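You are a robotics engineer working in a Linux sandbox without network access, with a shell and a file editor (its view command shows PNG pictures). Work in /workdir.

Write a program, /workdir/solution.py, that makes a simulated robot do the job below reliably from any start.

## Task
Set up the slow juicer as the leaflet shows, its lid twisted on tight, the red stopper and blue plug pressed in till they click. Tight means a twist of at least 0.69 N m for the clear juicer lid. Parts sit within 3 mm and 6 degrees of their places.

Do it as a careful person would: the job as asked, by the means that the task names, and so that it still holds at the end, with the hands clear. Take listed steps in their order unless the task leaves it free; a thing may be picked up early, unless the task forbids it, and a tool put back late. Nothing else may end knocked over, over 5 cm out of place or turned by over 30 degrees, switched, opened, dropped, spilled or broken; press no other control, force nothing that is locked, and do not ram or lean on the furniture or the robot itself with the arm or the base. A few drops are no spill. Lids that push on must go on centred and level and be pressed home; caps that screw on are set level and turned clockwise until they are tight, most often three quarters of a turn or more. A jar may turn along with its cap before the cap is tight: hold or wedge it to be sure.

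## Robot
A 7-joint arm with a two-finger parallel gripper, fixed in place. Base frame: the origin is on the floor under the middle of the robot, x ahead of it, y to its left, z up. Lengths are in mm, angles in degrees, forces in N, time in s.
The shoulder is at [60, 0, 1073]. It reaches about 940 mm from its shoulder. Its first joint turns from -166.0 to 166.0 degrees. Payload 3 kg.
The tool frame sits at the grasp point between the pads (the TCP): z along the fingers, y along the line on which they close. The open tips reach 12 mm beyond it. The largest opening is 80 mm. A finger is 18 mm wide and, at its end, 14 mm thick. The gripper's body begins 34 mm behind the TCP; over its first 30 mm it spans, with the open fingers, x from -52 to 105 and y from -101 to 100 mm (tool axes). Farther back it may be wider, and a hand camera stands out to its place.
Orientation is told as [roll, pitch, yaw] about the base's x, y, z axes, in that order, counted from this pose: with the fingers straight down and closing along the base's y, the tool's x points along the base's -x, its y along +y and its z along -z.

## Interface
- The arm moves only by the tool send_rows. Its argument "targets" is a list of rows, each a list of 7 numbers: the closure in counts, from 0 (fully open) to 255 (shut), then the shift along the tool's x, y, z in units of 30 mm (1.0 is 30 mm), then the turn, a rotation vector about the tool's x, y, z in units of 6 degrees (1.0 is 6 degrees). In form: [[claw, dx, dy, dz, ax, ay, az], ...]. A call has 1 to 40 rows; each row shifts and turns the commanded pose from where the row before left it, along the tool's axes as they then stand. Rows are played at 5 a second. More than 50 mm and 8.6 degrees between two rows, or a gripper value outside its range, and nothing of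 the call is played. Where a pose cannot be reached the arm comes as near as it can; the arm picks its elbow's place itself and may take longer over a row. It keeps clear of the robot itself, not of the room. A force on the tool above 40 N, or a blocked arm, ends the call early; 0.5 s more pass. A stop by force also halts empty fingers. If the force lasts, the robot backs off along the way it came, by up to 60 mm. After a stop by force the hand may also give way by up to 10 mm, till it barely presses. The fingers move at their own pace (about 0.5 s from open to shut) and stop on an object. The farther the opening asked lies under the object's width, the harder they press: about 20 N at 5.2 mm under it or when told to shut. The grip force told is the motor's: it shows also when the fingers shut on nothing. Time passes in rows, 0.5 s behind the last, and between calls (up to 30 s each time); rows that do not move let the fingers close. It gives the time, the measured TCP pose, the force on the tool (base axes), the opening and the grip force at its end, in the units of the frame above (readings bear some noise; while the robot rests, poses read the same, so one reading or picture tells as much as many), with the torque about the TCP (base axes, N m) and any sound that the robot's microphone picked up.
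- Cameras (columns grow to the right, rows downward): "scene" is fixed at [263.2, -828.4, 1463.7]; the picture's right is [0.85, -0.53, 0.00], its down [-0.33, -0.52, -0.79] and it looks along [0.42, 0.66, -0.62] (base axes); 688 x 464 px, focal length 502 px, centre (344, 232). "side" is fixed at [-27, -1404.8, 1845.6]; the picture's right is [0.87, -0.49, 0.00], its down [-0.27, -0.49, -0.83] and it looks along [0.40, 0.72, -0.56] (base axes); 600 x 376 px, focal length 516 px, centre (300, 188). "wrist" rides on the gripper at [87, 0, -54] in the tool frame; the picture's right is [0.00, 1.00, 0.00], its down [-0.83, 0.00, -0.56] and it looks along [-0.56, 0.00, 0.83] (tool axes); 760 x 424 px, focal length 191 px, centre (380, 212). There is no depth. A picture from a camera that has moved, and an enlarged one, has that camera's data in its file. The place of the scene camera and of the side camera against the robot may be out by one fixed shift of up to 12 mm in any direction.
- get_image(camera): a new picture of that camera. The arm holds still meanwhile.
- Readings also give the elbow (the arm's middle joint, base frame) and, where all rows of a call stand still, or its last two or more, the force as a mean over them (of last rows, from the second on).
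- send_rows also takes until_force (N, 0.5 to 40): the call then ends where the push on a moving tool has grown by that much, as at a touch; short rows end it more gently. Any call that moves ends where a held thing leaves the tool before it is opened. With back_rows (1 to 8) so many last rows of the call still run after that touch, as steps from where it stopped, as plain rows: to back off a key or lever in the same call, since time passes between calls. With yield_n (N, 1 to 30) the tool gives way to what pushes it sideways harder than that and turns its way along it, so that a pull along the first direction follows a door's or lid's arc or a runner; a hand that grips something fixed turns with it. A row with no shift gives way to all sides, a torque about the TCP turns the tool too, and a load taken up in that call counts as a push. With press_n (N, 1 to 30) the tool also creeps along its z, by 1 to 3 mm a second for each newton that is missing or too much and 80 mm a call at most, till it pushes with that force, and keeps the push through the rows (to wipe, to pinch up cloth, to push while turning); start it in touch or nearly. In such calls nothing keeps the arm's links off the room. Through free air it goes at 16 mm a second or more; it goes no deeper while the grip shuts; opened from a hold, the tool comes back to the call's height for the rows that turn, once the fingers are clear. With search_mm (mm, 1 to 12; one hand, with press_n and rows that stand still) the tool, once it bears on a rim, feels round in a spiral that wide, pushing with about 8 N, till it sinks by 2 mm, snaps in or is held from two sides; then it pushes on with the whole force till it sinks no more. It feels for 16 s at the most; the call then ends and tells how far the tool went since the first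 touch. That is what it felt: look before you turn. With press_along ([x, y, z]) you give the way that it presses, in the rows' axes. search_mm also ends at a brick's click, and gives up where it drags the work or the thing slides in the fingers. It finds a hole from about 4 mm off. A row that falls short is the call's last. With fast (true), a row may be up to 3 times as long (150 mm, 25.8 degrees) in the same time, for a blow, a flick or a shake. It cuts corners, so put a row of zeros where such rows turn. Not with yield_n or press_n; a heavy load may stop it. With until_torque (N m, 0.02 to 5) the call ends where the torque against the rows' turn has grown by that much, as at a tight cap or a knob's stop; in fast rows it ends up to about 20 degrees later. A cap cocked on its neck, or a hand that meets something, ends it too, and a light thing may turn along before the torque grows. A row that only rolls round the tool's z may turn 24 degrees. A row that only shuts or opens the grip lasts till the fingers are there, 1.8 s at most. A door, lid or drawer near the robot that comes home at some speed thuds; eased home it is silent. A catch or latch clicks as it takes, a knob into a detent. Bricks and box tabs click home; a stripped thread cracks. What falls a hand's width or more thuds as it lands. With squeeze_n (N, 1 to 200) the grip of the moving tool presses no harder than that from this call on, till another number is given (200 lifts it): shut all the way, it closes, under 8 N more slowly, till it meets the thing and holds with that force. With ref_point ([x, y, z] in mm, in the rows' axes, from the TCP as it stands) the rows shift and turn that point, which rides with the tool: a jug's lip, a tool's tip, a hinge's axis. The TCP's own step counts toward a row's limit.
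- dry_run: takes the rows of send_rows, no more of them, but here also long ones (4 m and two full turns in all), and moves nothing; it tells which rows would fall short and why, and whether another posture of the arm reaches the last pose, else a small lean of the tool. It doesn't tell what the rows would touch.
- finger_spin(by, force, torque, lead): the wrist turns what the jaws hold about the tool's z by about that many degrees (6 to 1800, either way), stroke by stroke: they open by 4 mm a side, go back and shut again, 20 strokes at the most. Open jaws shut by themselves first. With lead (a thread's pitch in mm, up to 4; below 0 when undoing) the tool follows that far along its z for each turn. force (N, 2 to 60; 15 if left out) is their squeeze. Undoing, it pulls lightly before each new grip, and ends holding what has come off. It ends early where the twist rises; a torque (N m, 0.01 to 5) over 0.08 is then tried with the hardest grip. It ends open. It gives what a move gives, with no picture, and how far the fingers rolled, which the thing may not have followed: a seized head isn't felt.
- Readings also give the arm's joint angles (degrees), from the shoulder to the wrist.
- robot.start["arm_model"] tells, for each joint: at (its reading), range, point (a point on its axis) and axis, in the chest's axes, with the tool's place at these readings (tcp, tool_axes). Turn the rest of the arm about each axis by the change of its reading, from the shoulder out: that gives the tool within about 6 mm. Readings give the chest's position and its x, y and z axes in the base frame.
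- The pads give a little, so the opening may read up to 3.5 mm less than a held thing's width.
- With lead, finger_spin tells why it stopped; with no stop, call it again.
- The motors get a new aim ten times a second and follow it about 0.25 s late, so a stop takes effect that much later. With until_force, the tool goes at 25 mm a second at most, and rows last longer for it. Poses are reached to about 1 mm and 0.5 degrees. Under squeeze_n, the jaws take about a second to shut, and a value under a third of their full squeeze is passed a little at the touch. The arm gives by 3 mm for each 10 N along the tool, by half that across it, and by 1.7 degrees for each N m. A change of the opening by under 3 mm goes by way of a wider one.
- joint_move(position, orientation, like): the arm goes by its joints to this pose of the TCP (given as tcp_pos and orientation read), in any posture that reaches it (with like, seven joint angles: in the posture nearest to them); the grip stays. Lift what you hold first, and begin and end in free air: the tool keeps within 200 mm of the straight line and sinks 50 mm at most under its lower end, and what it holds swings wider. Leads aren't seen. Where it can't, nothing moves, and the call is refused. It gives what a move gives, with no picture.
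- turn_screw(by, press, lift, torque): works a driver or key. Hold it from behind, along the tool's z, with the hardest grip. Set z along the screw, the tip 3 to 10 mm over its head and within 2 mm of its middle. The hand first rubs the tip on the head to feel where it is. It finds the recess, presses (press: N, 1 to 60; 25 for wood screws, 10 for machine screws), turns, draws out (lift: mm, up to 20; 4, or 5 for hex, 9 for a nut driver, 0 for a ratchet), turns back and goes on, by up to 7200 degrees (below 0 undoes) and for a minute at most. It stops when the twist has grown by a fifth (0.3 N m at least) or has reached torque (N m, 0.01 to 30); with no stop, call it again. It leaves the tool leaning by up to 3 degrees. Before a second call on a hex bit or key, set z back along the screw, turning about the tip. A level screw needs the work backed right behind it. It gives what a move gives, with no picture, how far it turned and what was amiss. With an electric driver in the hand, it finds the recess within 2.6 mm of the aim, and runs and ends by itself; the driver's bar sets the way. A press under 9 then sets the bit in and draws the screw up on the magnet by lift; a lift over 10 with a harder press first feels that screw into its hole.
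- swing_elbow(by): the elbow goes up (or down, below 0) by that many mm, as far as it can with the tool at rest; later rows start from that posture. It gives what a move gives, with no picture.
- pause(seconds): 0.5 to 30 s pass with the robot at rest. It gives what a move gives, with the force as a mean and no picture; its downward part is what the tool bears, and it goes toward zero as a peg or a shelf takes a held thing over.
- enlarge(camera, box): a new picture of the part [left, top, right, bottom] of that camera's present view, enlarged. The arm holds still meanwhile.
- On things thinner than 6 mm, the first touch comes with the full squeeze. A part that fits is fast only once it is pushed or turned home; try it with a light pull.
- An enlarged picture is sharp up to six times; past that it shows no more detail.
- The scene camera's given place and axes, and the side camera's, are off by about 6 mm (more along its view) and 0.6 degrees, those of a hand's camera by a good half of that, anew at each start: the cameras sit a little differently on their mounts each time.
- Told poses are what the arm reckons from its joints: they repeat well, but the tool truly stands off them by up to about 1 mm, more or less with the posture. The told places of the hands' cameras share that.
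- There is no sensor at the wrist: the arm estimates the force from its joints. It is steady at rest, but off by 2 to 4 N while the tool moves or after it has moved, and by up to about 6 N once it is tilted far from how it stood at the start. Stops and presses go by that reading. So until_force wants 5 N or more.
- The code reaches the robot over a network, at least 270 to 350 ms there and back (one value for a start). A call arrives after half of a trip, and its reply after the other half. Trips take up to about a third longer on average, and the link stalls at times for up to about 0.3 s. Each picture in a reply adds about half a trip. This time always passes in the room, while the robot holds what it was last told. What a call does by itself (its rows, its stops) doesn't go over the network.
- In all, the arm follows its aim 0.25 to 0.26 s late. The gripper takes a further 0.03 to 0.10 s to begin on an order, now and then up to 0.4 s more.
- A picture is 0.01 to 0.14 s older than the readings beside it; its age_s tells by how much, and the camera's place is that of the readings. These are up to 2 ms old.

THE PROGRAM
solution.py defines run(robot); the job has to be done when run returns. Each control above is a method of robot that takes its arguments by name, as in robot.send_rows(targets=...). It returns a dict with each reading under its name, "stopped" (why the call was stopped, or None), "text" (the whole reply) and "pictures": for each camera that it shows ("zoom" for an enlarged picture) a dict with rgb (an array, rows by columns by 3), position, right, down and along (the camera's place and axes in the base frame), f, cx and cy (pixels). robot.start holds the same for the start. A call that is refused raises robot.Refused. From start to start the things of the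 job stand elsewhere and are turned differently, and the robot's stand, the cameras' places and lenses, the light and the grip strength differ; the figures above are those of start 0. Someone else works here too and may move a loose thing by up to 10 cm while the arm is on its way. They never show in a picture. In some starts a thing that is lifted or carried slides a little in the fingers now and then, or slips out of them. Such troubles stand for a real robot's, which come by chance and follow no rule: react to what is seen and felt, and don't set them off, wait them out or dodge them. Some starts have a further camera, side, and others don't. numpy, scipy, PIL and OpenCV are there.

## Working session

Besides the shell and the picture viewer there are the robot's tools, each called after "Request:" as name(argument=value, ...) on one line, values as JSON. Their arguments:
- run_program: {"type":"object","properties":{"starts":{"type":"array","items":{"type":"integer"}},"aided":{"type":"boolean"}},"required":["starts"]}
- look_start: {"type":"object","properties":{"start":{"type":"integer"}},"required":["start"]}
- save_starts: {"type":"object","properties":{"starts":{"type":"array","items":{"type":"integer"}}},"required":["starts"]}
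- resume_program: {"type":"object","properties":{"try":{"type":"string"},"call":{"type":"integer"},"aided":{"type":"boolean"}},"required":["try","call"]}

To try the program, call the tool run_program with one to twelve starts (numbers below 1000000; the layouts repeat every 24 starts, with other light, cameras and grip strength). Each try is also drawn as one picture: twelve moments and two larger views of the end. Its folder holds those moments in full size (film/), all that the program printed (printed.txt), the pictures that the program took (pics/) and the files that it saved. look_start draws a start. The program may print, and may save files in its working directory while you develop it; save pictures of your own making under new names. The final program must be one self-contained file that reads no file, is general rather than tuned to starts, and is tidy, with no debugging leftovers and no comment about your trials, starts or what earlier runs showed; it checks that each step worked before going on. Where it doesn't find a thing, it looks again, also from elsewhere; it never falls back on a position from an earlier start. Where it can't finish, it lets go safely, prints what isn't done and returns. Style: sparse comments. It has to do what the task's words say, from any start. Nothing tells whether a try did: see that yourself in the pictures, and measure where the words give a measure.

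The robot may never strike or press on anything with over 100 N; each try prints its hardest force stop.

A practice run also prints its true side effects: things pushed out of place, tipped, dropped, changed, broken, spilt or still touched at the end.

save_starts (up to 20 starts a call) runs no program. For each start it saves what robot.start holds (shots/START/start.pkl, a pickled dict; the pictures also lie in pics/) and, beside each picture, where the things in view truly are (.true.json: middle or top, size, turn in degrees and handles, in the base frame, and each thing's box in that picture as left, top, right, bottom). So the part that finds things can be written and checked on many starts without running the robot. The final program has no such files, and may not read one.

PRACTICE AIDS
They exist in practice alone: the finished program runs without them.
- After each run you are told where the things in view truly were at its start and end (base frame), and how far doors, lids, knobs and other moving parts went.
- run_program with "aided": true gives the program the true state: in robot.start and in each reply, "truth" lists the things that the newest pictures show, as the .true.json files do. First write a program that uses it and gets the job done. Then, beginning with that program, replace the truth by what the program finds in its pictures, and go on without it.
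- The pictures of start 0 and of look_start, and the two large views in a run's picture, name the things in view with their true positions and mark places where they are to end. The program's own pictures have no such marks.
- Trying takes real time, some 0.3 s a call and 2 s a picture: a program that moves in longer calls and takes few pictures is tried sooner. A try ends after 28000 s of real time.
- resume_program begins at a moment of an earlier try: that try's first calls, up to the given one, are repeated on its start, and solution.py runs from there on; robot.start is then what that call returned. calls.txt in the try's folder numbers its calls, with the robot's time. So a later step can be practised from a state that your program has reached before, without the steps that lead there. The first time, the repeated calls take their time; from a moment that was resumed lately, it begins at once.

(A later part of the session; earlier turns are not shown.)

```bash
cd /workdir; cat dev/d_view.py dev/e_fit.py
```

```text
# ---------------------------------------------------------------- pictures

def within(values, limits, softness):
    return np.clip(0.5 + np.minimum(values - limits[0], limits[1] - values) / softness, 0, 1)


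class View:
    """One picture with its camera, prepared for edge and colour look-ups."""

    def __init__(self, picture, tool=None, mount=None):
        self.rgb, self.f, self.tool = np.ascontiguousarray(picture["rgb"]), picture["f"], tool
        self.centre = np.array([picture["cx"], picture["cy"]]) - 0.5
        axes = np.array([picture["right"], picture["down"], picture["along"]], float).T
        self.pose = frame(axes, picture["position"]) if tool is None else tool @ mount
        self.error = 8.0 if tool is None else 0.5
        self.limit = np.array(self.rgb.shape[1::-1]) - 1
        self.hand, self.screens, self.maps, self.balance = [], [], {}, np.ones(3)
        tone = cv2.GaussianBlur(np.sqrt(self.rgb.astype(np.float32) + 12), (0, 0), 1.0)
        gx, gy = cv2.Scharr(tone, -1, 1, 0) / 32, cv2.Scharr(tone, -1, 0, 1) / 32
        tensor = np.dstack([(gx * gx).sum(2), (gx * gy).sum(2), (gy * gy).sum(2)])
        noise = np.quantile(tensor[::3, ::3, 0] + tensor[::3, ::3, 2], 0.3)
        self.tensor = tensor / np.float32(max(noise, 2e-4))

    @property
    def eye(self):
        return self.pose[:3, 3]

    def project(self, points):
        q = (points - self.eye) @ self.pose[:3, :3]
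        depth = np.maximum(q[..., 2], 1e-3)
        return self.centre + self.f * q[..., :2] / depth[..., None], depth

    def inside(self, pixels, margin=2):
        return ((pixels > margin) & (pixels < self.limit - margin)).all(-1)

    def cells(self, points):
        """Row and column of each point, and whether it is in the picture."""
        pixels = self.project(points)[0]
        at = np.clip(pixels + 0.5, 0, self.limit).astype(int)
        return at[..., 1], at[..., 0], self.inside(pixels)

    def unscreened(self, points):
        free = np.ones(len(points), bool)
        if len(points):
            rays = unit(points - self.eye)
            for shape, pose in self.screens:
                offset = apply(pose, shape.middle) - self.eye
                if norm(np.cross(rays, offset)).min() < shape.size:
                    back = inv(pose)
                    free &= ~shape.hides(apply(back, points), apply(back, self.eye))
        return free

    def colour(self, name):
        """How well each pixel agrees with a colour, from 0 to 1."""
        if "hsv" not in self.maps:
            smooth = cv2.GaussianBlur(self.rgb, (0, 0), 1.0) * self.balance.astype(np.float32)
            hsv = cv2.cvtColor(smooth + 3, cv2.COLOR_RGB2HSV)
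            hsv[..., 0], hsv[..., 2] = wrap(hsv[..., 0] - 140) + 140, hsv[..., 2] / np.quantile(hsv[::4, ::4, 2], 0.8)
            self.maps["hsv"] = hsv.astype(np.float16)
        if name not in self.maps:
            agree = 1.0
            for channel, (limits, softness) in enumerate(zip(COLOURS[name], (6, 0.08, 0.12))):
                if limits:
                    agree = agree * within(self.maps["hsv"][..., channel].astype(np.float32), limits, softness)
            self.maps[name] = agree.astype(np.float16)
        return self.maps[name]

    def edge_distance(self):
        """Pixels to the nearest edge, for each of eight edge directions."""
        if "edges" not in self.maps:
            xx, xy, yy = np.moveaxis(self.tensor, 2, 0)
            size, way = np.minimum(np.hypot(xx - yy, 2 * xy) ** 0.5 * 50, 2e4), np.arctan2(2 * xy, xx - yy) / 2
            edges = cv2.Canny((size * np.cos(way)).astype(np.int16), (size * np.sin(way)).astype(np.int16),
                              130, 220, L2gradient=True) > 0
            gaps = [cv2.distanceTransform(np.uint8(~edges | (np.abs(wrap(way - k * np.pi / 8, np.pi)) > 0.33)),
                                          cv2.DIST_L2, 3) for k in range(8)]
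            self.maps["edges"] = np.minimum(gaps, 250).astype(np.float16)
        return self.maps["edges"]

    def edges(self, shape, pose):
        """The shape's visible edge points: place, pixel, normal in the picture, pixels per mm of shift."""
        points, tangents = shape.edges(apply(inv(pose), self.eye))
        points, tangents = apply(pose, points), tangents @ pose[:3, :3].T
        pixels, depth = self.project(points)
        run = self.project(points + 0.1 * tangents)[0] - pixels
        keep = self.inside(pixels) & (norm(run) * depth / self.f > 0.02) & self.unscreened(points)
        points, pixels, depth, normals = points[keep], pixels[keep], depth[keep], unit(run[keep, ::-1] * [-1, 1])
        slope = np.c_[normals * self.f, -((pixels - self.centre) * normals).sum(1)] / depth[:, None]
        return points, pixels, normals, slope @ self.pose[:3, :3].T

    def crossings(self, pixels, normals, reach):
        """Strength (0 to 1) and exact offset of the picture's edges along each normal."""
        steps = np.arange(-reach - 1, reach + 2)
        at = (pixels[:, None] + steps[:, None] * normals[:, None]).astype(np.float32)
        xx, xy, yy = np.moveaxis(cv2.remap(self.tensor, at, None, cv2.INTER_LINEAR), 2, 0)
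        nx, ny = normals[:, :1], normals[:, 1:]
        across = np.maximum(xx * nx * nx + 2 * xy * nx * ny + yy * ny * ny, 0)
        size = np.sqrt(across)
        low, mid, high = size[:, :-2], size[:, 1:-1], size[:, 2:]
        power = np.maximum(across - 6 * (xx + yy - across), 0)[:, 1:-1]
        strength = np.where((mid > low) & (mid >= high), power / (power + 16), 0)
        return strength, steps[1:-1] + np.clip(0.5 * (low - high) / np.minimum(low + high - 2 * mid, -1e-6), -0.5, 0.5)

    def hues(self, shape, pose, offsets, most=70):
        """Colour agreement, and the share of the shape in view, for each offset of the pose."""
        points, colours = shape.patches(apply(inv(pose), self.eye), most)
        points = apply(pose, points)
        free = self.unscreened(points)
        rows, columns, inside = self.cells(points + offsets[:, None])
        inside = inside & free
        agree = np.zeros(inside.shape)
        for name in set(colours):
            mine = colours == name
            agree[:, mine] = self.colour(name)[rows[:, mine], columns[:, mine]]
        seen = inside.sum(1)
        return (agree * inside).sum(1) / np.maximum(seen, 1), seen / max(len(points), 1)

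    def outlines(self, shape, pose, offsets, tolerance, most=80):
        """How nearly the shape's edges lie on picture edges of their direction, for each offset of the pose."""
        points, _, normals, slope = self.edges(shape, pose)
        if len(points) < 6:
            return np.zeros(len(offsets))
        pick = np.linspace(0, len(points) - 1, min(most, len(points))).astype(int)
        way = np.round(np.arctan2(normals[pick, 1], normals[pick, 0]) * 8 / np.pi).astype(int)
        rows, columns, inside = self.cells(points[pick] + offsets[:, None])
        width = max(tolerance * np.median(norm(slope)), 1.5)
        near, cross = (np.exp(-0.5 * (self.edge_distance()[k % 8, rows, columns].astype(np.float32) / width) ** 2)
                       for k in (way, way + 4))
        return ((near - 0.4 * cross) * inside).sum(1) / (inside.sum(1) + 4)


# ---------------------------------------------------------------- fitting

class Matches:
    """Candidate picture edges for every model edge point, in mm across the edge."""

    def __init__(self, shape, poses, views, reach):
        rows = []
        for number, (pose, view) in enumerate(zip(poses, views)):
            points, pixels, normals, slope = view.edges(shape, pose)
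            if len(points) < 8:
                continue
            scale = norm(slope)[:, None]
            strength, offset = view.crossings(pixels, normals, max(3, int(np.ceil(reach * np.median(scale)))))
            best = np.argsort(-strength * np.exp(-(offset / scale / max(reach, 2)) ** 2), axis=1)[:, :4]
            share = 25 / (len(points) + 40) / np.maximum(1 / scale[:, 0], 0.25) ** 2
            rows.append((points, slope / scale, np.take_along_axis(offset, best, 1) / scale,
                         np.take_along_axis(strength, best, 1), 1 / scale[:, 0], share, np.full(len(points), number)))
        self.found = bool(rows)
        if rows:
            self.points, self.way, self.offset, self.strength, self.pixel, self.share, self.view = map(
                np.concatenate, zip(*rows))

    def jacobian(self, pivot):
        return np.c_[self.way, np.cross(self.points - pivot, self.way)]

    def nearest(self, travel, width):
        """Weight and remaining gap of each point's likeliest edge after it has travelled so far."""
        gap = self.offset - travel[..., None]
        weight = self.strength * np.exp(-0.5 * (gap / np.maximum(width, 0.8 * self.pixel)[:, None]) ** 2)
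        best = weight.argmax(-1)[..., None]
        return np.take_along_axis(weight, best, -1)[..., 0], np.take_along_axis(gap, best, -1)[..., 0]

    def solve(self, jacobian, stiffness, rest, reach, tries):
        """Reweighted least squares from several starts, with a spring toward rest."""
        mean_square = jacobian.T @ jacobian / len(jacobian)
        spread = np.linalg.cholesky(np.linalg.inv(mean_square * 25 / reach ** 2 + stiffness))
        x = np.random.default_rng(0).normal(size=(tries, len(rest))) @ spread.T
        x[0] = 0
        for width in reach * np.array([0.45, 0.35, 0.28, 0.22, 0.2]):
            weight, gap = self.nearest(x @ jacobian.T, width)
            weighted = jacobian.T * (weight * self.share)[:, None]
            force = (weighted @ gap[..., None])[..., 0] + (rest - x) @ stiffness
            x = x + np.linalg.solve(weighted @ jacobian + stiffness, force[..., None])[..., 0]
        gain = self.nearest(x @ jacobian.T, width)[0] @ (self.share * np.maximum(width, self.pixel) ** 2)
        return x[np.argmax(gain - 0.5 * (((x - rest) @ stiffness) * (x - rest)).sum(1))]


def springs(mm, degrees, axes=np.eye(3), lever=(0, 0, 0)):
    """Stiffness of a belief that a pose is right to so many mm and degrees along and about the axes.

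    The belief holds at the end of a lever from the shape's middle.
    """
    both = np.kron(np.eye(2), axes)
    both[3:, :3] = np.cross(lever, axes.T).T
    return both @ np.diag(np.r_[np.ones(3) * mm, np.ones(3) * np.radians(degrees)] ** -2.0) @ both.T


class Fit:
    """The pose of a shape that best explains some pictures, with a score from 0 to 1 for each picture."""

    def __init__(self, shape, pose, views, reach=4.0, belief=None):
        belief = springs(15, 30) if belief is None else belief
        guess, slips = pose, np.zeros((len(views), 3))
        self.pose, self.score, self.scores, self.seen = pose, 0.0, np.zeros(len(views)), np.zeros(len(views))
        for round_, width in enumerate((reach, max(reach / 2, 1.5), 1.5)):
            matches = Matches(shape, [moved(pose, s) for s in slips], views, width)
            if not matches.found:
                return
            pivot = apply(pose, shape.middle)
            jacobian = np.hstack([matches.jacobian(pivot)] +
                                 [matches.way * (matches.view == k)[:, None] for k in range(len(views))])
            stiffness = np.diag(np.r_[np.zeros(6), np.repeat([v.error ** -2 for v in views], 3)])
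            stiffness[:6, :6] = belief
            if not shape.period:
                stiffness[3:6, 3:6] += 1e6 * np.outer(pose[:3, 2], pose[:3, 2])
            rest = np.r_[apply(guess, shape.middle) - pivot,
                         Rotation.from_matrix(guess[:3, :3] @ pose[:3, :3].T).as_rotvec(), -slips.ravel()]
            x = matches.solve(jacobian, stiffness, rest, width, (12, 6, 1)[round_])
            pose, slips = twisted(pose, x[:6], pivot), slips + x[6:].reshape(-1, 3)
        weight = matches.nearest(jacobian @ x, 0.4)[0]
        self.pose = pose
        for k, view in enumerate(views):
            mine = weight[matches.view == k]
            if len(mine):
                hue, seen = view.hues(shape, pose, slips[k:k + 1])
                self.scores[k], self.seen[k] = mine.sum() / (len(mine) + 5) * min(1, hue[0] / 0.75), seen[0]
        self.score = float(self.scores @ self.seen / (self.seen.sum() + 0.1))


def calibrate(base, mount, views):
    """The base's pose and the hand camera's true mount, from pictures of the base taken all round."""
    stiffness = np.zeros((12, 12))
    stiffness[:6, :6], stiffness[6:, 6:] = springs([30, 30, 0.01], [0.01, 0.01, 10]), springs(4, 0.4)
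    for reach in (5, 3, 2, 1.5, 1.5):
        for view in views:
            view.pose = view.tool @ mount
        matches = Matches(BASE, [base] * len(views), views, reach)
        if not matches.found:
            break
        jacobian = np.c_[matches.jacobian(base[:3, 3]), np.zeros((len(matches.view), 6))]
        for k, view in enumerate(views):
            mine = matches.view == k
            jacobian[mine, 6:] = -matches.jacobian(view.eye)[mine] @ np.kron(np.eye(2), view.tool[:3, :3])
        rest = np.r_[np.zeros(6), MOUNT[:3, 3] - mount[:3, 3],
                     Rotation.from_matrix(MOUNT[:3, :3] @ mount[:3, :3].T).as_rotvec()]
        x = matches.solve(jacobian, stiffness, rest, reach, 12 if reach > 2 else 1)
        base, mount = twisted(base, x[:6], base[:3, 3]), twisted(mount, x[6:], mount[:3, 3])
    for view in views:
        view.pose = view.tool @ mount
    return base, mount


def rough_scores(shape, pose, offsets, views, tolerance):
    """A quick score of the pose at many offsets; colour first, then edges where the colour agrees."""
    hues, seen = np.transpose([view.hues(shape, pose, offsets, 30) for view in views], (1, 0, 2))
    hue = (hues * seen).sum(0) / (seen.sum(0) + 0.1)
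    scores = np.zeros(len(offsets))
    alive = np.flatnonzero(hue > 0.3)
    if len(alive):
        middle = offsets[alive[np.argmin(norm(offsets[alive] - offsets[alive].mean(0)))]]
        for view, weight in zip(views, seen[:, alive]):
            if weight.any():
                scores[alive] += weight * view.outlines(shape, moved(pose, middle), offsets[alive] - middle, tolerance)
    return (scores / (seen.sum(0) + 0.3) + 0.1) * np.minimum(hue / 0.75, 1)


def grid(half, step):
    ticks = np.arange(-half, half + 1e-6, step)
    return np.stack(np.meshgrid(ticks, ticks, [0.0]), -1).reshape(-1, 3)


def best_spin(shape, pose, views):
    """The pose turned about its own axis to where the pictures agree best."""
    options = [pose @ turn(EZ, a) for a in np.arange(0, shape.period, 4)]
    still = np.zeros((1, 3))

    def worth(option):
        return sum((v.outlines(shape.marks, option, still, 2.0)[0] + 0.3) * v.hues(shape.marks, option, still)[0][0]
                   for v in views)
    return max(options, key=worth) if options else pose


def find_base(views):
    """The base's pose from wide pictures: a big red patch at table height, then its outline."""
    best = None
    for view in views:
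        count, _, stats, middles = cv2.connectedComponentsWithStats(np.uint8(view.colour("red") > 0.5))
        for k in 1 + np.argsort(-stats[1:, 4])[:4]:
            ray = view.pose[:3, :3] @ np.r_[(middles[k] - view.centre) / view.f, 1]
            spot = view.eye + ray * (BOARD + 45 - view.eye[2]) / ray[2]
            if ray[2] > 0 or norm(spot - SHOULDER) > 1100:
                continue
            offsets, options = grid(72, 6), []
            for yaw in heading(spot - SHOULDER) - 90 + np.arange(-84, 85, 7):
                pose = shift(*spot[:2], BOARD) @ turn(EZ, yaw)
                scores = rough_scores(BASE, pose, offsets, [view], 4.0)
                options.append((scores.max(), moved(pose, offsets[scores.argmax()])))
            for _, pose in sorted(options, key=lambda o: -o[0])[:3]:
                fit = Fit(BASE, pose, [view], 7, springs([30, 30, 0.1], [0.1, 0.1, 20]))
                if best is None or fit.score > best.score:
                    best = fit
    return best


def find_leaflet(base, views):
    """The leaflet's pose, somewhere behind the board."""
    offsets, options = grid(140, 7), []
    for yaw in range(-21, 22, 3):
        pose = base @ shift(170, 240, TABLE - BOARD) @ turn(EZ, yaw)
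        scores = rough_scores(LEAFLET, pose, offsets, views, 6.0)
        options.append((scores.max(), moved(pose, offsets[scores.argmax()])))
    fits = [Fit(LEAFLET, pose, views, 12, springs([30, 30, 0.1], [0.1, 0.1, 10]))
            for _, pose in sorted(options, key=lambda o: -o[0])[:3]]
    return max(fits, key=lambda f: f.score)


class Bench:
    """The table with the board and the base on it, and the parts as they were last seen."""

    def __init__(self, base, leaflet=None, parts=()):
        self.base, self.leaflet, self.parts = base, leaflet, dict(parts)

    def changed(self, parts):
        """A copy with some parts elsewhere; None takes a part away."""
        return Bench(self.base, self.leaflet, {n: p for n, p in {**self.parts, **parts}.items() if p is not None})

    def local(self, points):
        return apply(inv(self.base), points)

    def ground(self, points):
        p = self.local(points)
        return np.where((np.abs(p[..., 0]) < 420) & (np.abs(p[..., 1] + 60) < 170), BOARD, TABLE)

    def things(self, without=()):
        return [(BASE, self.base), (HOLDERS, self.base)] + [
            (SHAPES[name], pose) for name, pose in self.parts.items() if name not in without]

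    def screen(self, views, *without, also=()):
        """Tells the views what may hide a thing."""
        for view in views:
            view.screens = [*view.hand, *self.things(without), *also]
            if "base" in without:
                view.screens = [s for s in view.screens if s[0] is not BASE]
        return views

    def stances(self, shape, spot, half, thorough):
        """Ways in which a part may lie near a spot: upright, tipped over an edge of the board, or any way."""
        x, y, _ = self.local(spot)
        near = half + min(shape.radius, 55)
        edges = [a for a, gap in ((0, x - 420), (90, y - 110), (180, x + 420), (270, y + 230)) if abs(gap) < near]
        tips = [(0, 0)] + [(a, t) for a in edges for t in ((11, 24) if shape.size > 30 else (28,))]
        if thorough:
            tips = [(0, 180)] + [(a, 20) for a in range(0, 360, 45)] + [(a, shape.lying) for a in range(0, 360, 20)]
        return [frame(self.base[:3, :3]) @ turn(EZ, a) @ turn(EY, t) for a, t in tips]

    def search(self, name, views, spots, half, thorough=False):
        """The best fit of a part whose middle is within half (mm) of one of the spots."""
        shape, options = SHAPES[name], []
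        core, step = shape.core, min(4.0, shape.size / 5)
        others = self.things([name])
        self.screen(views, name)
        for spot in spots:
            spot = np.r_[spot[:2], BOARD + shape.height / 2]
            facing = [v for v in views if v.inside(v.project(spot + grid(half, half))[0]).mean() > 0.3]
            facing = sorted(facing, key=lambda v: norm(v.eye - spot) / v.f)[:3]
            if not facing or rough_colour(core, spot, half, facing) < 0.25:
                continue
            for stance in self.stances(core, spot, half, thorough):
                pose = moved(stance, spot - apply(stance, shape.middle))
                offsets, cloud = grid(half, step), apply(pose, core.hull)
                feet = cloud[cloud[:, 2] < cloud[:, 2].min() + 25][::2]
                offsets[:, 2] = (self.ground(feet + offsets[:, None]) - feet[:, 2]).max(1)
                scores = rough_scores(core, pose, offsets, facing, 0.6 * step)
                for k in np.argsort(-scores)[:12]:
                    option = moved(pose, offsets[k])
                    if scores[k] > 0.1 and not overlaps(core, option, others):
                        options.append((scores[k], option, facing))
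                        break
        fits = [Fit(core, pose, facing, 1.2 * step + 1)
                for _, pose, facing in sorted(options, key=lambda o: -o[0])[:6]]
        fits = [f for f in fits if self.rests(core, f.pose) and not overlaps(core, f.pose, others)]
        if not fits:
            return None
        pose = max(fits, key=lambda f: f.score).pose
        views = [v for v in views if v.inside(v.project(apply(pose, shape.middle))[0], -20)]
        return Fit(shape, best_spin(shape, pose, views), views, 3)

    def rests(self, shape, pose):
        cloud = apply(pose, shape.hull)
        return -7 < (cloud[:, 2] - self.ground(cloud)).min() < 14


def rough_colour(shape, spot, half, views):
    """The most of a shape's main colour that the views show in a patch of its size near a spot."""
    points = spot + grid(half + 12, 4)
    side = int(round(np.sqrt(len(points))))
    best = 0.0
    for view in views:
        rows, columns, inside = view.cells(points)
        patch = (view.colour(shape.main_colour)[rows, columns] * inside).astype(np.float32).reshape(side, side)
        best = max(best, cv2.blur(patch, (3, 3)).max())
    return best


def overlaps(shape, pose, others):
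    middle = apply(pose, shape.middle)
    for other, at in others:
        if other is not HOLDERS and norm(apply(at, other.middle) - middle) < shape.size + other.size:
            points = apply(inv(at) @ pose, shape.hull)
            if (other.distance(points) < -3).mean() > 0.05 or other.distance(apply(inv(at), [middle]))[0] < 0:
                return True
            if other is not BASE and norm((apply(at, other.middle) - middle)[:2]) < 0.7 * other.core.radius:
                return True
    return False
```

```bash
cd /workdir; cat dev/f_arm.py dev/g_plan.py
```

```text
# ---------------------------------------------------------------- the arm

DOWN = frame(np.diag([-1.0, 1.0, -1.0]))
MOUNT = frame(np.array([[0, 1, 0], [-0.8272, 0, -0.5619], [-0.5619, 0, 0.8272]]).T, (87, 0, -53))
SHOULDER = np.array([60.0, 0.0, 1073.0])
UPPER_ARM, FOREARM, WRIST_OFFSET, WRIST_TO_TCP = 326.6, 392.8, 88.0, 207.0


def posture(tools):
    """Stretch (mm), the three wrist angles, and wrist and elbow places for tool poses, with the elbow up."""
    z = tools[..., :3, 2]
    hub = tools[..., :3, 3] - WRIST_TO_TCP * z - SHOULDER
    forearm = unit(hub * [1, 1, 0])
    for _ in range(8):
        link = unit(forearm - (forearm * z).sum(-1, keepdims=True) * z)
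        wrist = hub - WRIST_OFFSET * link
        stretch, out = norm(wrist), unit(wrist * [1, 1, 0])
        cos = (stretch ** 2 + FOREARM ** 2 - UPPER_ARM ** 2) / (2 * stretch * FOREARM)
        pitch = (np.arcsin(wrist[..., 2] / stretch) - np.arccos(np.clip(cos, -1, 1)))[..., None]
        forearm = unit(forearm + out * np.cos(pitch - 0.2116) + EZ * np.sin(pitch - 0.2116))
    hinge, level = unit(np.cross(forearm, z)), np.cross(EZ, out)
    roll = np.degrees(np.arctan2((np.cross(level, hinge) * forearm).sum(-1), (level * hinge).sum(-1)))
    bend = np.degrees(np.arccos(np.clip((forearm * z).sum(-1), -1, 1)))
    spin = np.degrees(np.arctan2((link * tools[..., :3, 1]).sum(-1), -(link * tools[..., :3, 0]).sum(-1)))
    elbow = wrist - FOREARM * (out * np.cos(pitch) + EZ * np.sin(pitch))
    return stretch, roll, bend, wrap(spin + 45) - 45, wrist + SHOULDER, elbow + SHOULDER


def strain(tools):
    """0 for an easy posture, 1 at the limit of what the arm does well."""
    stretch, roll, bend, spin, _, _ = posture(tools)
    return np.max([(stretch - 660) / 52, (330 - stretch) / 80, (np.abs(roll) - 60) / 50, (40 - bend) / 24,
                   (np.abs(spin + 45) - 120) / 34, np.zeros_like(spin)], axis=0)


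def aimed(position, yaw, lean=(0, 0)):
    """A tool pose: fingers down, turned by yaw, then their tips swung toward lean (x, y in degrees)."""
    tip = Rotation.from_rotvec(np.radians([lean[1], -lean[0], 0])).as_matrix()
    return frame(tip @ (turn(EZ, yaw) @ DOWN)[:3, :3], position)


def attitude(tool):
    """Yaw, counted on the side that the wrist can turn through, and lean of a tool pose."""
    z = tool[:3, 2]
    upright = swing(z, -EZ) @ tool
    outward = heading(tool[:3, 3] - SHOULDER)
    _, roll, _, spin, _, _ = posture(tool)
    near = outward - spin - roll * 0.85
    return near + wrap(heading(-upright[:3, 0]) - near), unit(z[:2]) * angle(z, -EZ)


def between(a, b, step=40.0, degrees=8.0):
    """Poses along the straight way from a to b, without a."""
    (yaw_a, lean_a), (yaw_b, lean_b) = attitude(a), attitude(b)
    if turn_between(a, b) < 20:
        yaw_b = yaw_a + wrap(yaw_b - yaw_a)
    swept = np.hypot(yaw_b - yaw_a, norm(lean_b - lean_a))
    count = int(max(1, np.ceil(norm(b[:3, 3] - a[:3, 3]) / step), np.ceil(swept / degrees)))
    return [aimed(a[:3, 3] + s * (b[:3, 3] - a[:3, 3]), yaw_a + s * (yaw_b - yaw_a), lean_a + s * (lean_b - lean_a))
            for s in np.arange(1, count + 1) / count]


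class Arm:
    def __init__(self, robot):
        self.robot, self.claw, self.mount = robot, 0.0, MOUNT
        self.note(robot.start)

    def note(self, reply):
        self.reply = reply
        dbg_reply(self, reply)  #D
        self.tool = frame(Rotation.from_euler("xyz", reply["orientation"], degrees=True).as_matrix(),
                          reply["tcp_pos"]) @ DOWN
        self.force, self.width = np.array(reply["ft_force"]), reply["grip_width"]
        return reply

    def rows(self, poses):
        rows = []
        for a, b in zip([self.tool, *poses], poses):
            step = inv(a) @ b
            spin = np.degrees(Rotation.from_matrix(step[:3, :3]).as_rotvec())
            rows.append([float(v) for v in (self.claw, *step[:3, 3] / 30, *spin / 6)])
        return rows

    def follow(self, poses, **options):
        """Plays the poses; False if something stopped the arm."""
        for first in range(0, len(poses), 40):
            if self.note(self.robot.send_rows(targets=self.rows(poses[first:first + 40]), **options))["stopped"]:
                return False
        return True

    def go(self, goal, step=40.0, **options):
        return self.follow(between(self.tool, goal, step, min(8.0, step)), **options)

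    def set_claw(self, opening):
        self.claw = float(np.clip(255 * (1 - opening / 80), 0, 255))

    def grip(self, opening, **options):
        self.set_claw(opening)
        self.follow([self.tool], **options)

    def look(self, points=None):
        """A picture from the hand camera, enlarged on the points."""
        box = [141, 0, 619, 267]
        if points is not None:
            q = apply(inv(self.tool @ self.mount), points)
            pixels = np.clip([380, 212] + 191 * q[:, :2] / np.maximum(q[:, 2:], 10), 0, [760, 424])
            zoom = np.clip((np.array([760, 424]) / (np.ptp(pixels, axis=0) + 8)).min(), 1, 6)
            half = np.array([380, 212]) / zoom
            middle = np.clip((pixels.min(0) + pixels.max(0)) / 2, half, [760, 424] - half)
            box = [int(round(v)) for v in (*middle - half, *middle + half)]
        return View(self.robot.enlarge(camera="wrist", box=box)["pictures"]["zoom"], self.tool, self.mount)


# ---------------------------------------------------------------- grips and clearance

class Part:
    """How a part is held and where it goes.

    It is gripped at a radius and height of its own frame, where it is width wide, that point lying one of
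    depths ahead of the TCP. It sits at seat in the frame of its host and first meets that entry mm higher.
    """

    def __init__(self, radius, height, width, depths, host, seat, entry):
        self.radius, self.height, self.width, self.depths = radius, height, width, depths
        self.host, self.seat, self.entry = host, shift(*seat), entry


PARTS = {
    "juice beaker": Part(0, 47, 57, (2,), "base", (-101, 0, 8), 4),
    "pulp beaker": Part(0, 47, 57, (2,), "base", (101, 0, 8), 4),
    "sieve": Part(0, 24, 59, (5, 7.5, 10), "juice beaker", (0, 0, 40), 18),
    "drum": Part(53, 44, 4, (2,), "base", (0, 0, 80), 36),
    "stopper": Part(0, 18, 18, (4, 6.5, 9), "drum", (-88, 0, 34), 8),
    "plug": Part(0, 18, 24, (4, 6.5, 9), "drum", (86, 0, 34), 8),
    "seal": Part(0, 10, 34, (6, 8, 10), "base", (0, 0, 86), 50),
    "wiper": Part(47.2, 59, 5.3, (4.5, 7.5), "drum", (0, 0, 6), 50),
    "strainer": Part(41.8, 71, 3.8, (6.5, 9), "drum", (0, 0, 6), 64),
    "auger": Part(0, 77, 24, (2,), "base", (0, 0, 92), 70),
    "lid": Part(0, 82, 48, (2,), "drum", (0, 0, 42), 54),
    "hopper": Part(43.9, 37, 4, (6.5, 9), "lid", (0, 0, 82), 14),
    "pusher": Part(0, 68, 26, (2,), "hopper", (0, 0, -20.5), 62),
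    "brush": Part(0, 66, 12, (2,), "base", (68, -54, 6), 26),
}
SPINS = np.array([turn(EZ, a) for a in range(0, 360, 10)])


def hand_boxes(opening):
    """Low and high corners of the hand's boxes on its +y side: finger, then body, camera and wrist."""
    y = opening / 2
    return np.array([[(-9, y, -7), (9, y + 14, 12)], [(-10, y, -21), (10, y + 20, -7)],
                     [(-11, y, -34), (11, y + 26, -21)], [(-24, 0, -60), (24, 101, -34)],
                     [(-32, 0, -130), (32, 103, -60)], [(73, 0, -85), (110, 17, -36)],
                     [(-54, 0, -100), (90, 17, -52)], [(-48, 0, -290), (48, 48, -130)]], float)


def hand_shape(opening):
    return Shape(*(Block(None, low * [1, side, 1], high * [1, side, 1])
                   for low, high in hand_boxes(opening)[:4] for side in (-1, 1)), step=30)


def box_gaps(boxes, poses, points):
    """For each pose and box, the distance to the nearest point; the boxes are mirrored in y."""
    gaps = np.full((len(poses), len(boxes)), 99.0)
    if len(points):
        local = ((points - poses[:, None, :3, 3]) @ poses[:, :3, :3]).astype(np.float32)
        x, y, z = local[..., 0], np.abs(local[..., 1]), local[..., 2]
        for k, (low, high) in enumerate(boxes.astype(np.float32)):
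            outside = [np.maximum(np.maximum(a - c, c - b), 0) ** 2 for a, b, c in zip(low, high, (x, y, z))]
            gaps[:, k] = np.sqrt(sum(outside).min(1))
    return gaps


class Room:
    """The free space round the things on the bench."""

    def __init__(self, bench, without=()):
        self.bench = bench
        things = bench.things(without) + [(LEAFLET, bench.leaflet)]
        self.points = np.vstack([apply(pose, shape.cloud) for shape, pose in things])

    def near(self, spots, reach):
        low, high = spots.reshape(-1, 3).min(0) - reach, spots.reshape(-1, 3).max(0) + reach
        return self.points[((self.points > low) & (self.points < high)).all(1)]

    def headroom(self, points):
        """Distance of points from the board, the table, and the leaflet with its stand."""
        x, y, z = np.moveaxis(self.bench.local(points), -1, 0)
        board = np.max([np.abs(x) - 420, np.abs(y + 60) - 170, z], axis=0)
        u, v, w = np.moveaxis(apply(inv(self.bench.leaflet), points), -1, 0)
        leaflet = np.max([np.abs(u) - 210, 0.5 * w - 0.866 * v, w - 260], axis=0) - 6
        return np.min([board, z + BOARD - TABLE, leaflet], axis=0)

    def gaps(self, tools, opening):
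        """Clearance of each of the hand's boxes, and of the arm behind it, for each tool pose."""
        boxes = hand_boxes(opening)
        corners = np.array([[(x, side * y, z) for x in b[:, 0] for y in b[:, 1] for z in b[:, 2] for side in (-1, 1)]
                            for b in boxes])
        corners = np.einsum("nij,bcj->nbci", tools[:, :3, :3], corners) + tools[:, None, None, :3, 3]
        hand = np.minimum(box_gaps(boxes, tools, self.near(corners, 30)), self.headroom(corners).min(2))
        wrist, elbow = posture(tools)[4:]
        links = wrist[:, None] + np.array([0, 0.2, 0.4, 0.6])[:, None] * (elbow - wrist)[:, None]
        arm, points = self.headroom(links).min(1), self.near(links, 110)[::4]
        if len(points):
            arm = np.minimum(arm, norm(links[:, :, None] - points).min((1, 2)))
        return np.c_[hand, arm - 70]

    def cost(self, tools, opening, offsets):
        """The cost of working at each tool pose, passing through the offsets (base axes) from it."""
        path = np.repeat(tools[:, None], offsets.shape[1], 1)
        path[..., :3, 3] += offsets
        effort = strain(path).max(1)
        cost = np.where(effort < 1, 3 * effort ** 2, np.inf)
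        cost += (np.degrees(np.arccos(np.clip(-tools[:, 2, 2], -1, 1))) / 45) ** 2
        alive = np.flatnonzero((effort < 1) & (tools[:, 2, 2] < -0.25))
        cost[np.setdiff1d(np.arange(len(tools)), alive)] = np.inf
        if len(alive):
            gaps = self.gaps(path[alive].reshape(-1, 4, 4), opening).reshape(len(alive), offsets.shape[1], -1).min(1)
            crowding = (2 * np.exp(-gaps / [2, 3, 3, 6, 8, 8, 8, 10, 15])).sum(1)
            cost[alive] += np.where((gaps > [0.6, 1, 1, 1.5, 3, 3, 3, 5, 5]).all(1), crowding, np.inf)
        return cost


def ways_in(tools):
    """Offsets that the hand passes when it comes along its fingers and leaves upward."""
    return np.stack([-back * tools[:, :3, 2] + up * EZ for back, up in ((0, 0), (22, 0), (45, 0), (0, 35))], 1)


@functools.cache
def holds(name):
    """Tool poses in the part's frame that can hold it, with their costs, cheapest first."""
    part, found = PARTS[name], []
    for flip in (0, 180) if part.radius else (0,):
        for lean in (0, 10, -10, 20, -20, 32, -32, 45, -45, 60, -60, 80, -80, 100, -100, 125, -125, 150, -150, 180):
            for depth in part.depths:
                hold = shift(0, part.radius, part.height) @ DOWN @ turn(EZ, flip) @ turn(EY, lean) @ shift(z=-depth)
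                gaps = box_gaps(hand_boxes(part.width + 8), hold[None], SHAPES[name].cloud)[0]
                if gaps[0] > 0.4 and gaps[1:3].min() > 1 and gaps[3:].min() > 4:
                    found.append((min(abs(lean) / 25, 3) + 0.3 * (depth - part.depths[0]), hold))
    return sorted(found, key=lambda h: h[0])


class Move:
    """A part, a hold on it, the opening to come with, and the pose in which it is to be let go."""

    def __init__(self, cost=np.inf, name=None, hold=None, opening=80, goal=None, final=False):
        self.cost, self.name, self.hold, self.opening, self.goal, self.final = cost, name, hold, opening, goal, final

    def plus(self, cost):
        return Move(self.cost + cost, self.name, self.hold, self.opening, self.goal, self.final)


def cheapest(*moves):
    return min(moves, key=lambda move: move.cost)


def seat_of(bench, name):
    part = PARTS[name]
    return (bench.base if part.host == "base" else bench.parts[part.host]) @ part.seat


def plan_move(bench, name, goals=None):
    """The best single move of a part to its seat, or else to one of the goals."""
    part, room, final, best = PARTS[name], Room(bench, [name]), goals is None, Move()
    period, entry = (SHAPES[name].period, part.entry) if final else (0, 0)
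    openings = min(part.width + 18, 80), part.width + 8
    for own, hold in holds(name):
        if own > best.cost:
            break
        picks = bench.parts[name] @ SPINS @ hold
        taking = np.array([room.cost(picks, opening, ways_in(picks)) + 1.5 * k for k, opening in enumerate(openings)])
        for goal in [seat_of(bench, name)] if final else goals:
            if own + taking.min() >= best.cost:
                break
            drops = goal @ SPINS @ hold
            rise = np.tile([0, 0, entry + 15], (len(drops), 1, 1))
            leaving = room.cost(drops, part.width + 8, np.concatenate([ways_in(drops), rise], 1))
            for k in range(0, len(SPINS), period // 10 or 1):
                total = own + taking + np.roll(leaving, -k)
                wide, spin = np.unravel_index(total.argmin(), total.shape)
                best = cheapest(best, Move(total[wide, spin], name, SPINS[spin] @ hold, openings[wide],
                                           goal @ SPINS[k], final))
    return best


def open_spots(bench, name):
    """Two roomy, level places where a part can be stood."""
    radius = SHAPES[name].radius
    spots = apply(bench.base, [(x, y, 0) for x in range(-500, 501, 20) for y in range(-220, 201, 20)])
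    rim = spots[:, None] + ring(radius + 15, 12)
    level, reach = bench.ground(rim), norm((spots - SHOULDER)[:, :2])
    room = Room(bench, [name])
    space = np.array([norm(room.points[::3, :2] - spot[:2]).min() for spot in spots]) - radius
    worth = np.minimum(space, 110) - 0.03 * norm(spots - bench.parts[name][:3, 3])
    worth -= 0.4 * np.maximum(np.abs(reach - 570) - 110, 0)
    worth[(np.ptp(level, axis=1) > 0) | (room.headroom(spots + 40 * EZ) < 30) | (space < 20)] = -np.inf
    first = worth.argmax()
    second = np.where(norm(spots - spots[first]) > 120, worth, -np.inf).argmax()
    return [frame(bench.base[:3, :3], (*spots[k, :2], level[k, 0])) for k in (first, second) if np.isfinite(worth[k])]


def plan_aside(bench, name, movable, depth=2):
    """The first move toward standing a part in the open, if need be after clearing its neighbours away."""
    best = plan_move(bench, name, open_spots(bench, name))
    for other in movable if depth and best.cost > 8 else ():
        apart = norm((bench.parts[other] - bench.parts[name])[:2, 3]) - SHAPES[other].core.radius
        if other != name and apart < 115 and SHAPES[other].height > 35:
            rest = [n for n in movable if n != other]
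            after = plan_aside(bench.changed({other: None}), name, rest, depth - 1).cost + 3
            if after < best.cost:
                best = cheapest(best, plan_aside(bench, other, [n for n in rest if n != name], 0).plus(after))
    return best


def plan_next(bench, name, loose):
    """The next move toward seating a part."""
    movable = [n for n in loose if n != "brush" and n in bench.parts]
    if name in ("juice beaker", "pulp beaker", "drum"):
        future = bench.changed({name: seat_of(bench, name)})
        for later in movable:
            if later != name and norm((bench.parts[later] - future.parts[name])[:2, 3]) < 170:
                then = plan_aside(future, later, [n for n in movable if n != name]).cost
                if then > 8:
                    now = plan_aside(bench, later, movable)
                    if now.cost + 3 < then:
                        return now
    direct = plan_move(bench, name)
    if direct.cost < 7 or name == "brush" and direct.name:
        return direct
    spots = open_spots(bench, name)
    ideal = plan_move(bench.changed({name: spots[0]}), name).cost if spots else np.inf
    if direct.cost < ideal + 5:
        return direct
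    return cheapest(direct, plan_aside(bench, name, movable).plus(ideal + 4))


def within_reach(tool):
    """The pose, drawn toward or away from the shoulder until the arm holds it with ease."""
    for _ in range(40):
        stretch, _, bend, _, _, _ = posture(tool)
        if 280 < stretch < 702 and bend > 22:
            break
        tool = moved(tool, (-8 if stretch >= 702 else 8) * unit((tool[:3, 3] - SHOULDER) * [1, 1, 0]))
    return tool


def plan_route(start, goal, room, opening, load=None):
    """Poses that rise, cross above everything and sink to the goal; load is a held shape and its pose in the hand."""
    best, level = None, max(start[2, 3], goal[2, 3])
    for height in level + np.arange(0, 300, 25):
        a, b = (within_reach(moved(p, (height - p[2, 3]) * EZ)) if height > p[2, 3] else p for p in (start, goal))
        crossing = np.array([a, *between(a, b)])
        crossing[1:-1] = np.reshape([within_reach(p) for p in crossing[1:-1]], (-1, 4, 4))
        gap = room.gaps(crossing, opening).min()
        if load:
            shape, pose = load
            low, high = shape.hull.min(0), shape.hull.max(0)
            box = np.array([[low * [1, 0, 1], high]])
            carried = crossing @ pose
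            gap = min(gap, box_gaps(box, carried, room.near(carried[:, :3, 3], 2 * shape.size + 30)).min(),
                      min(room.headroom(apply(p, shape.hull)).min() for p in carried))
        if best is None or gap > best[0] + 3:
            best = gap, crossing
        if gap > 25:
            break
    path = [start]
    for pose in [*best[1], goal]:
        if norm(pose[:3, 3] - path[-1][:3, 3]) > 0.01 or turn_between(pose, path[-1]) > 0.01:
            path += between(path[-1], pose, 45.0, 8.4)
    return path[1:]
```

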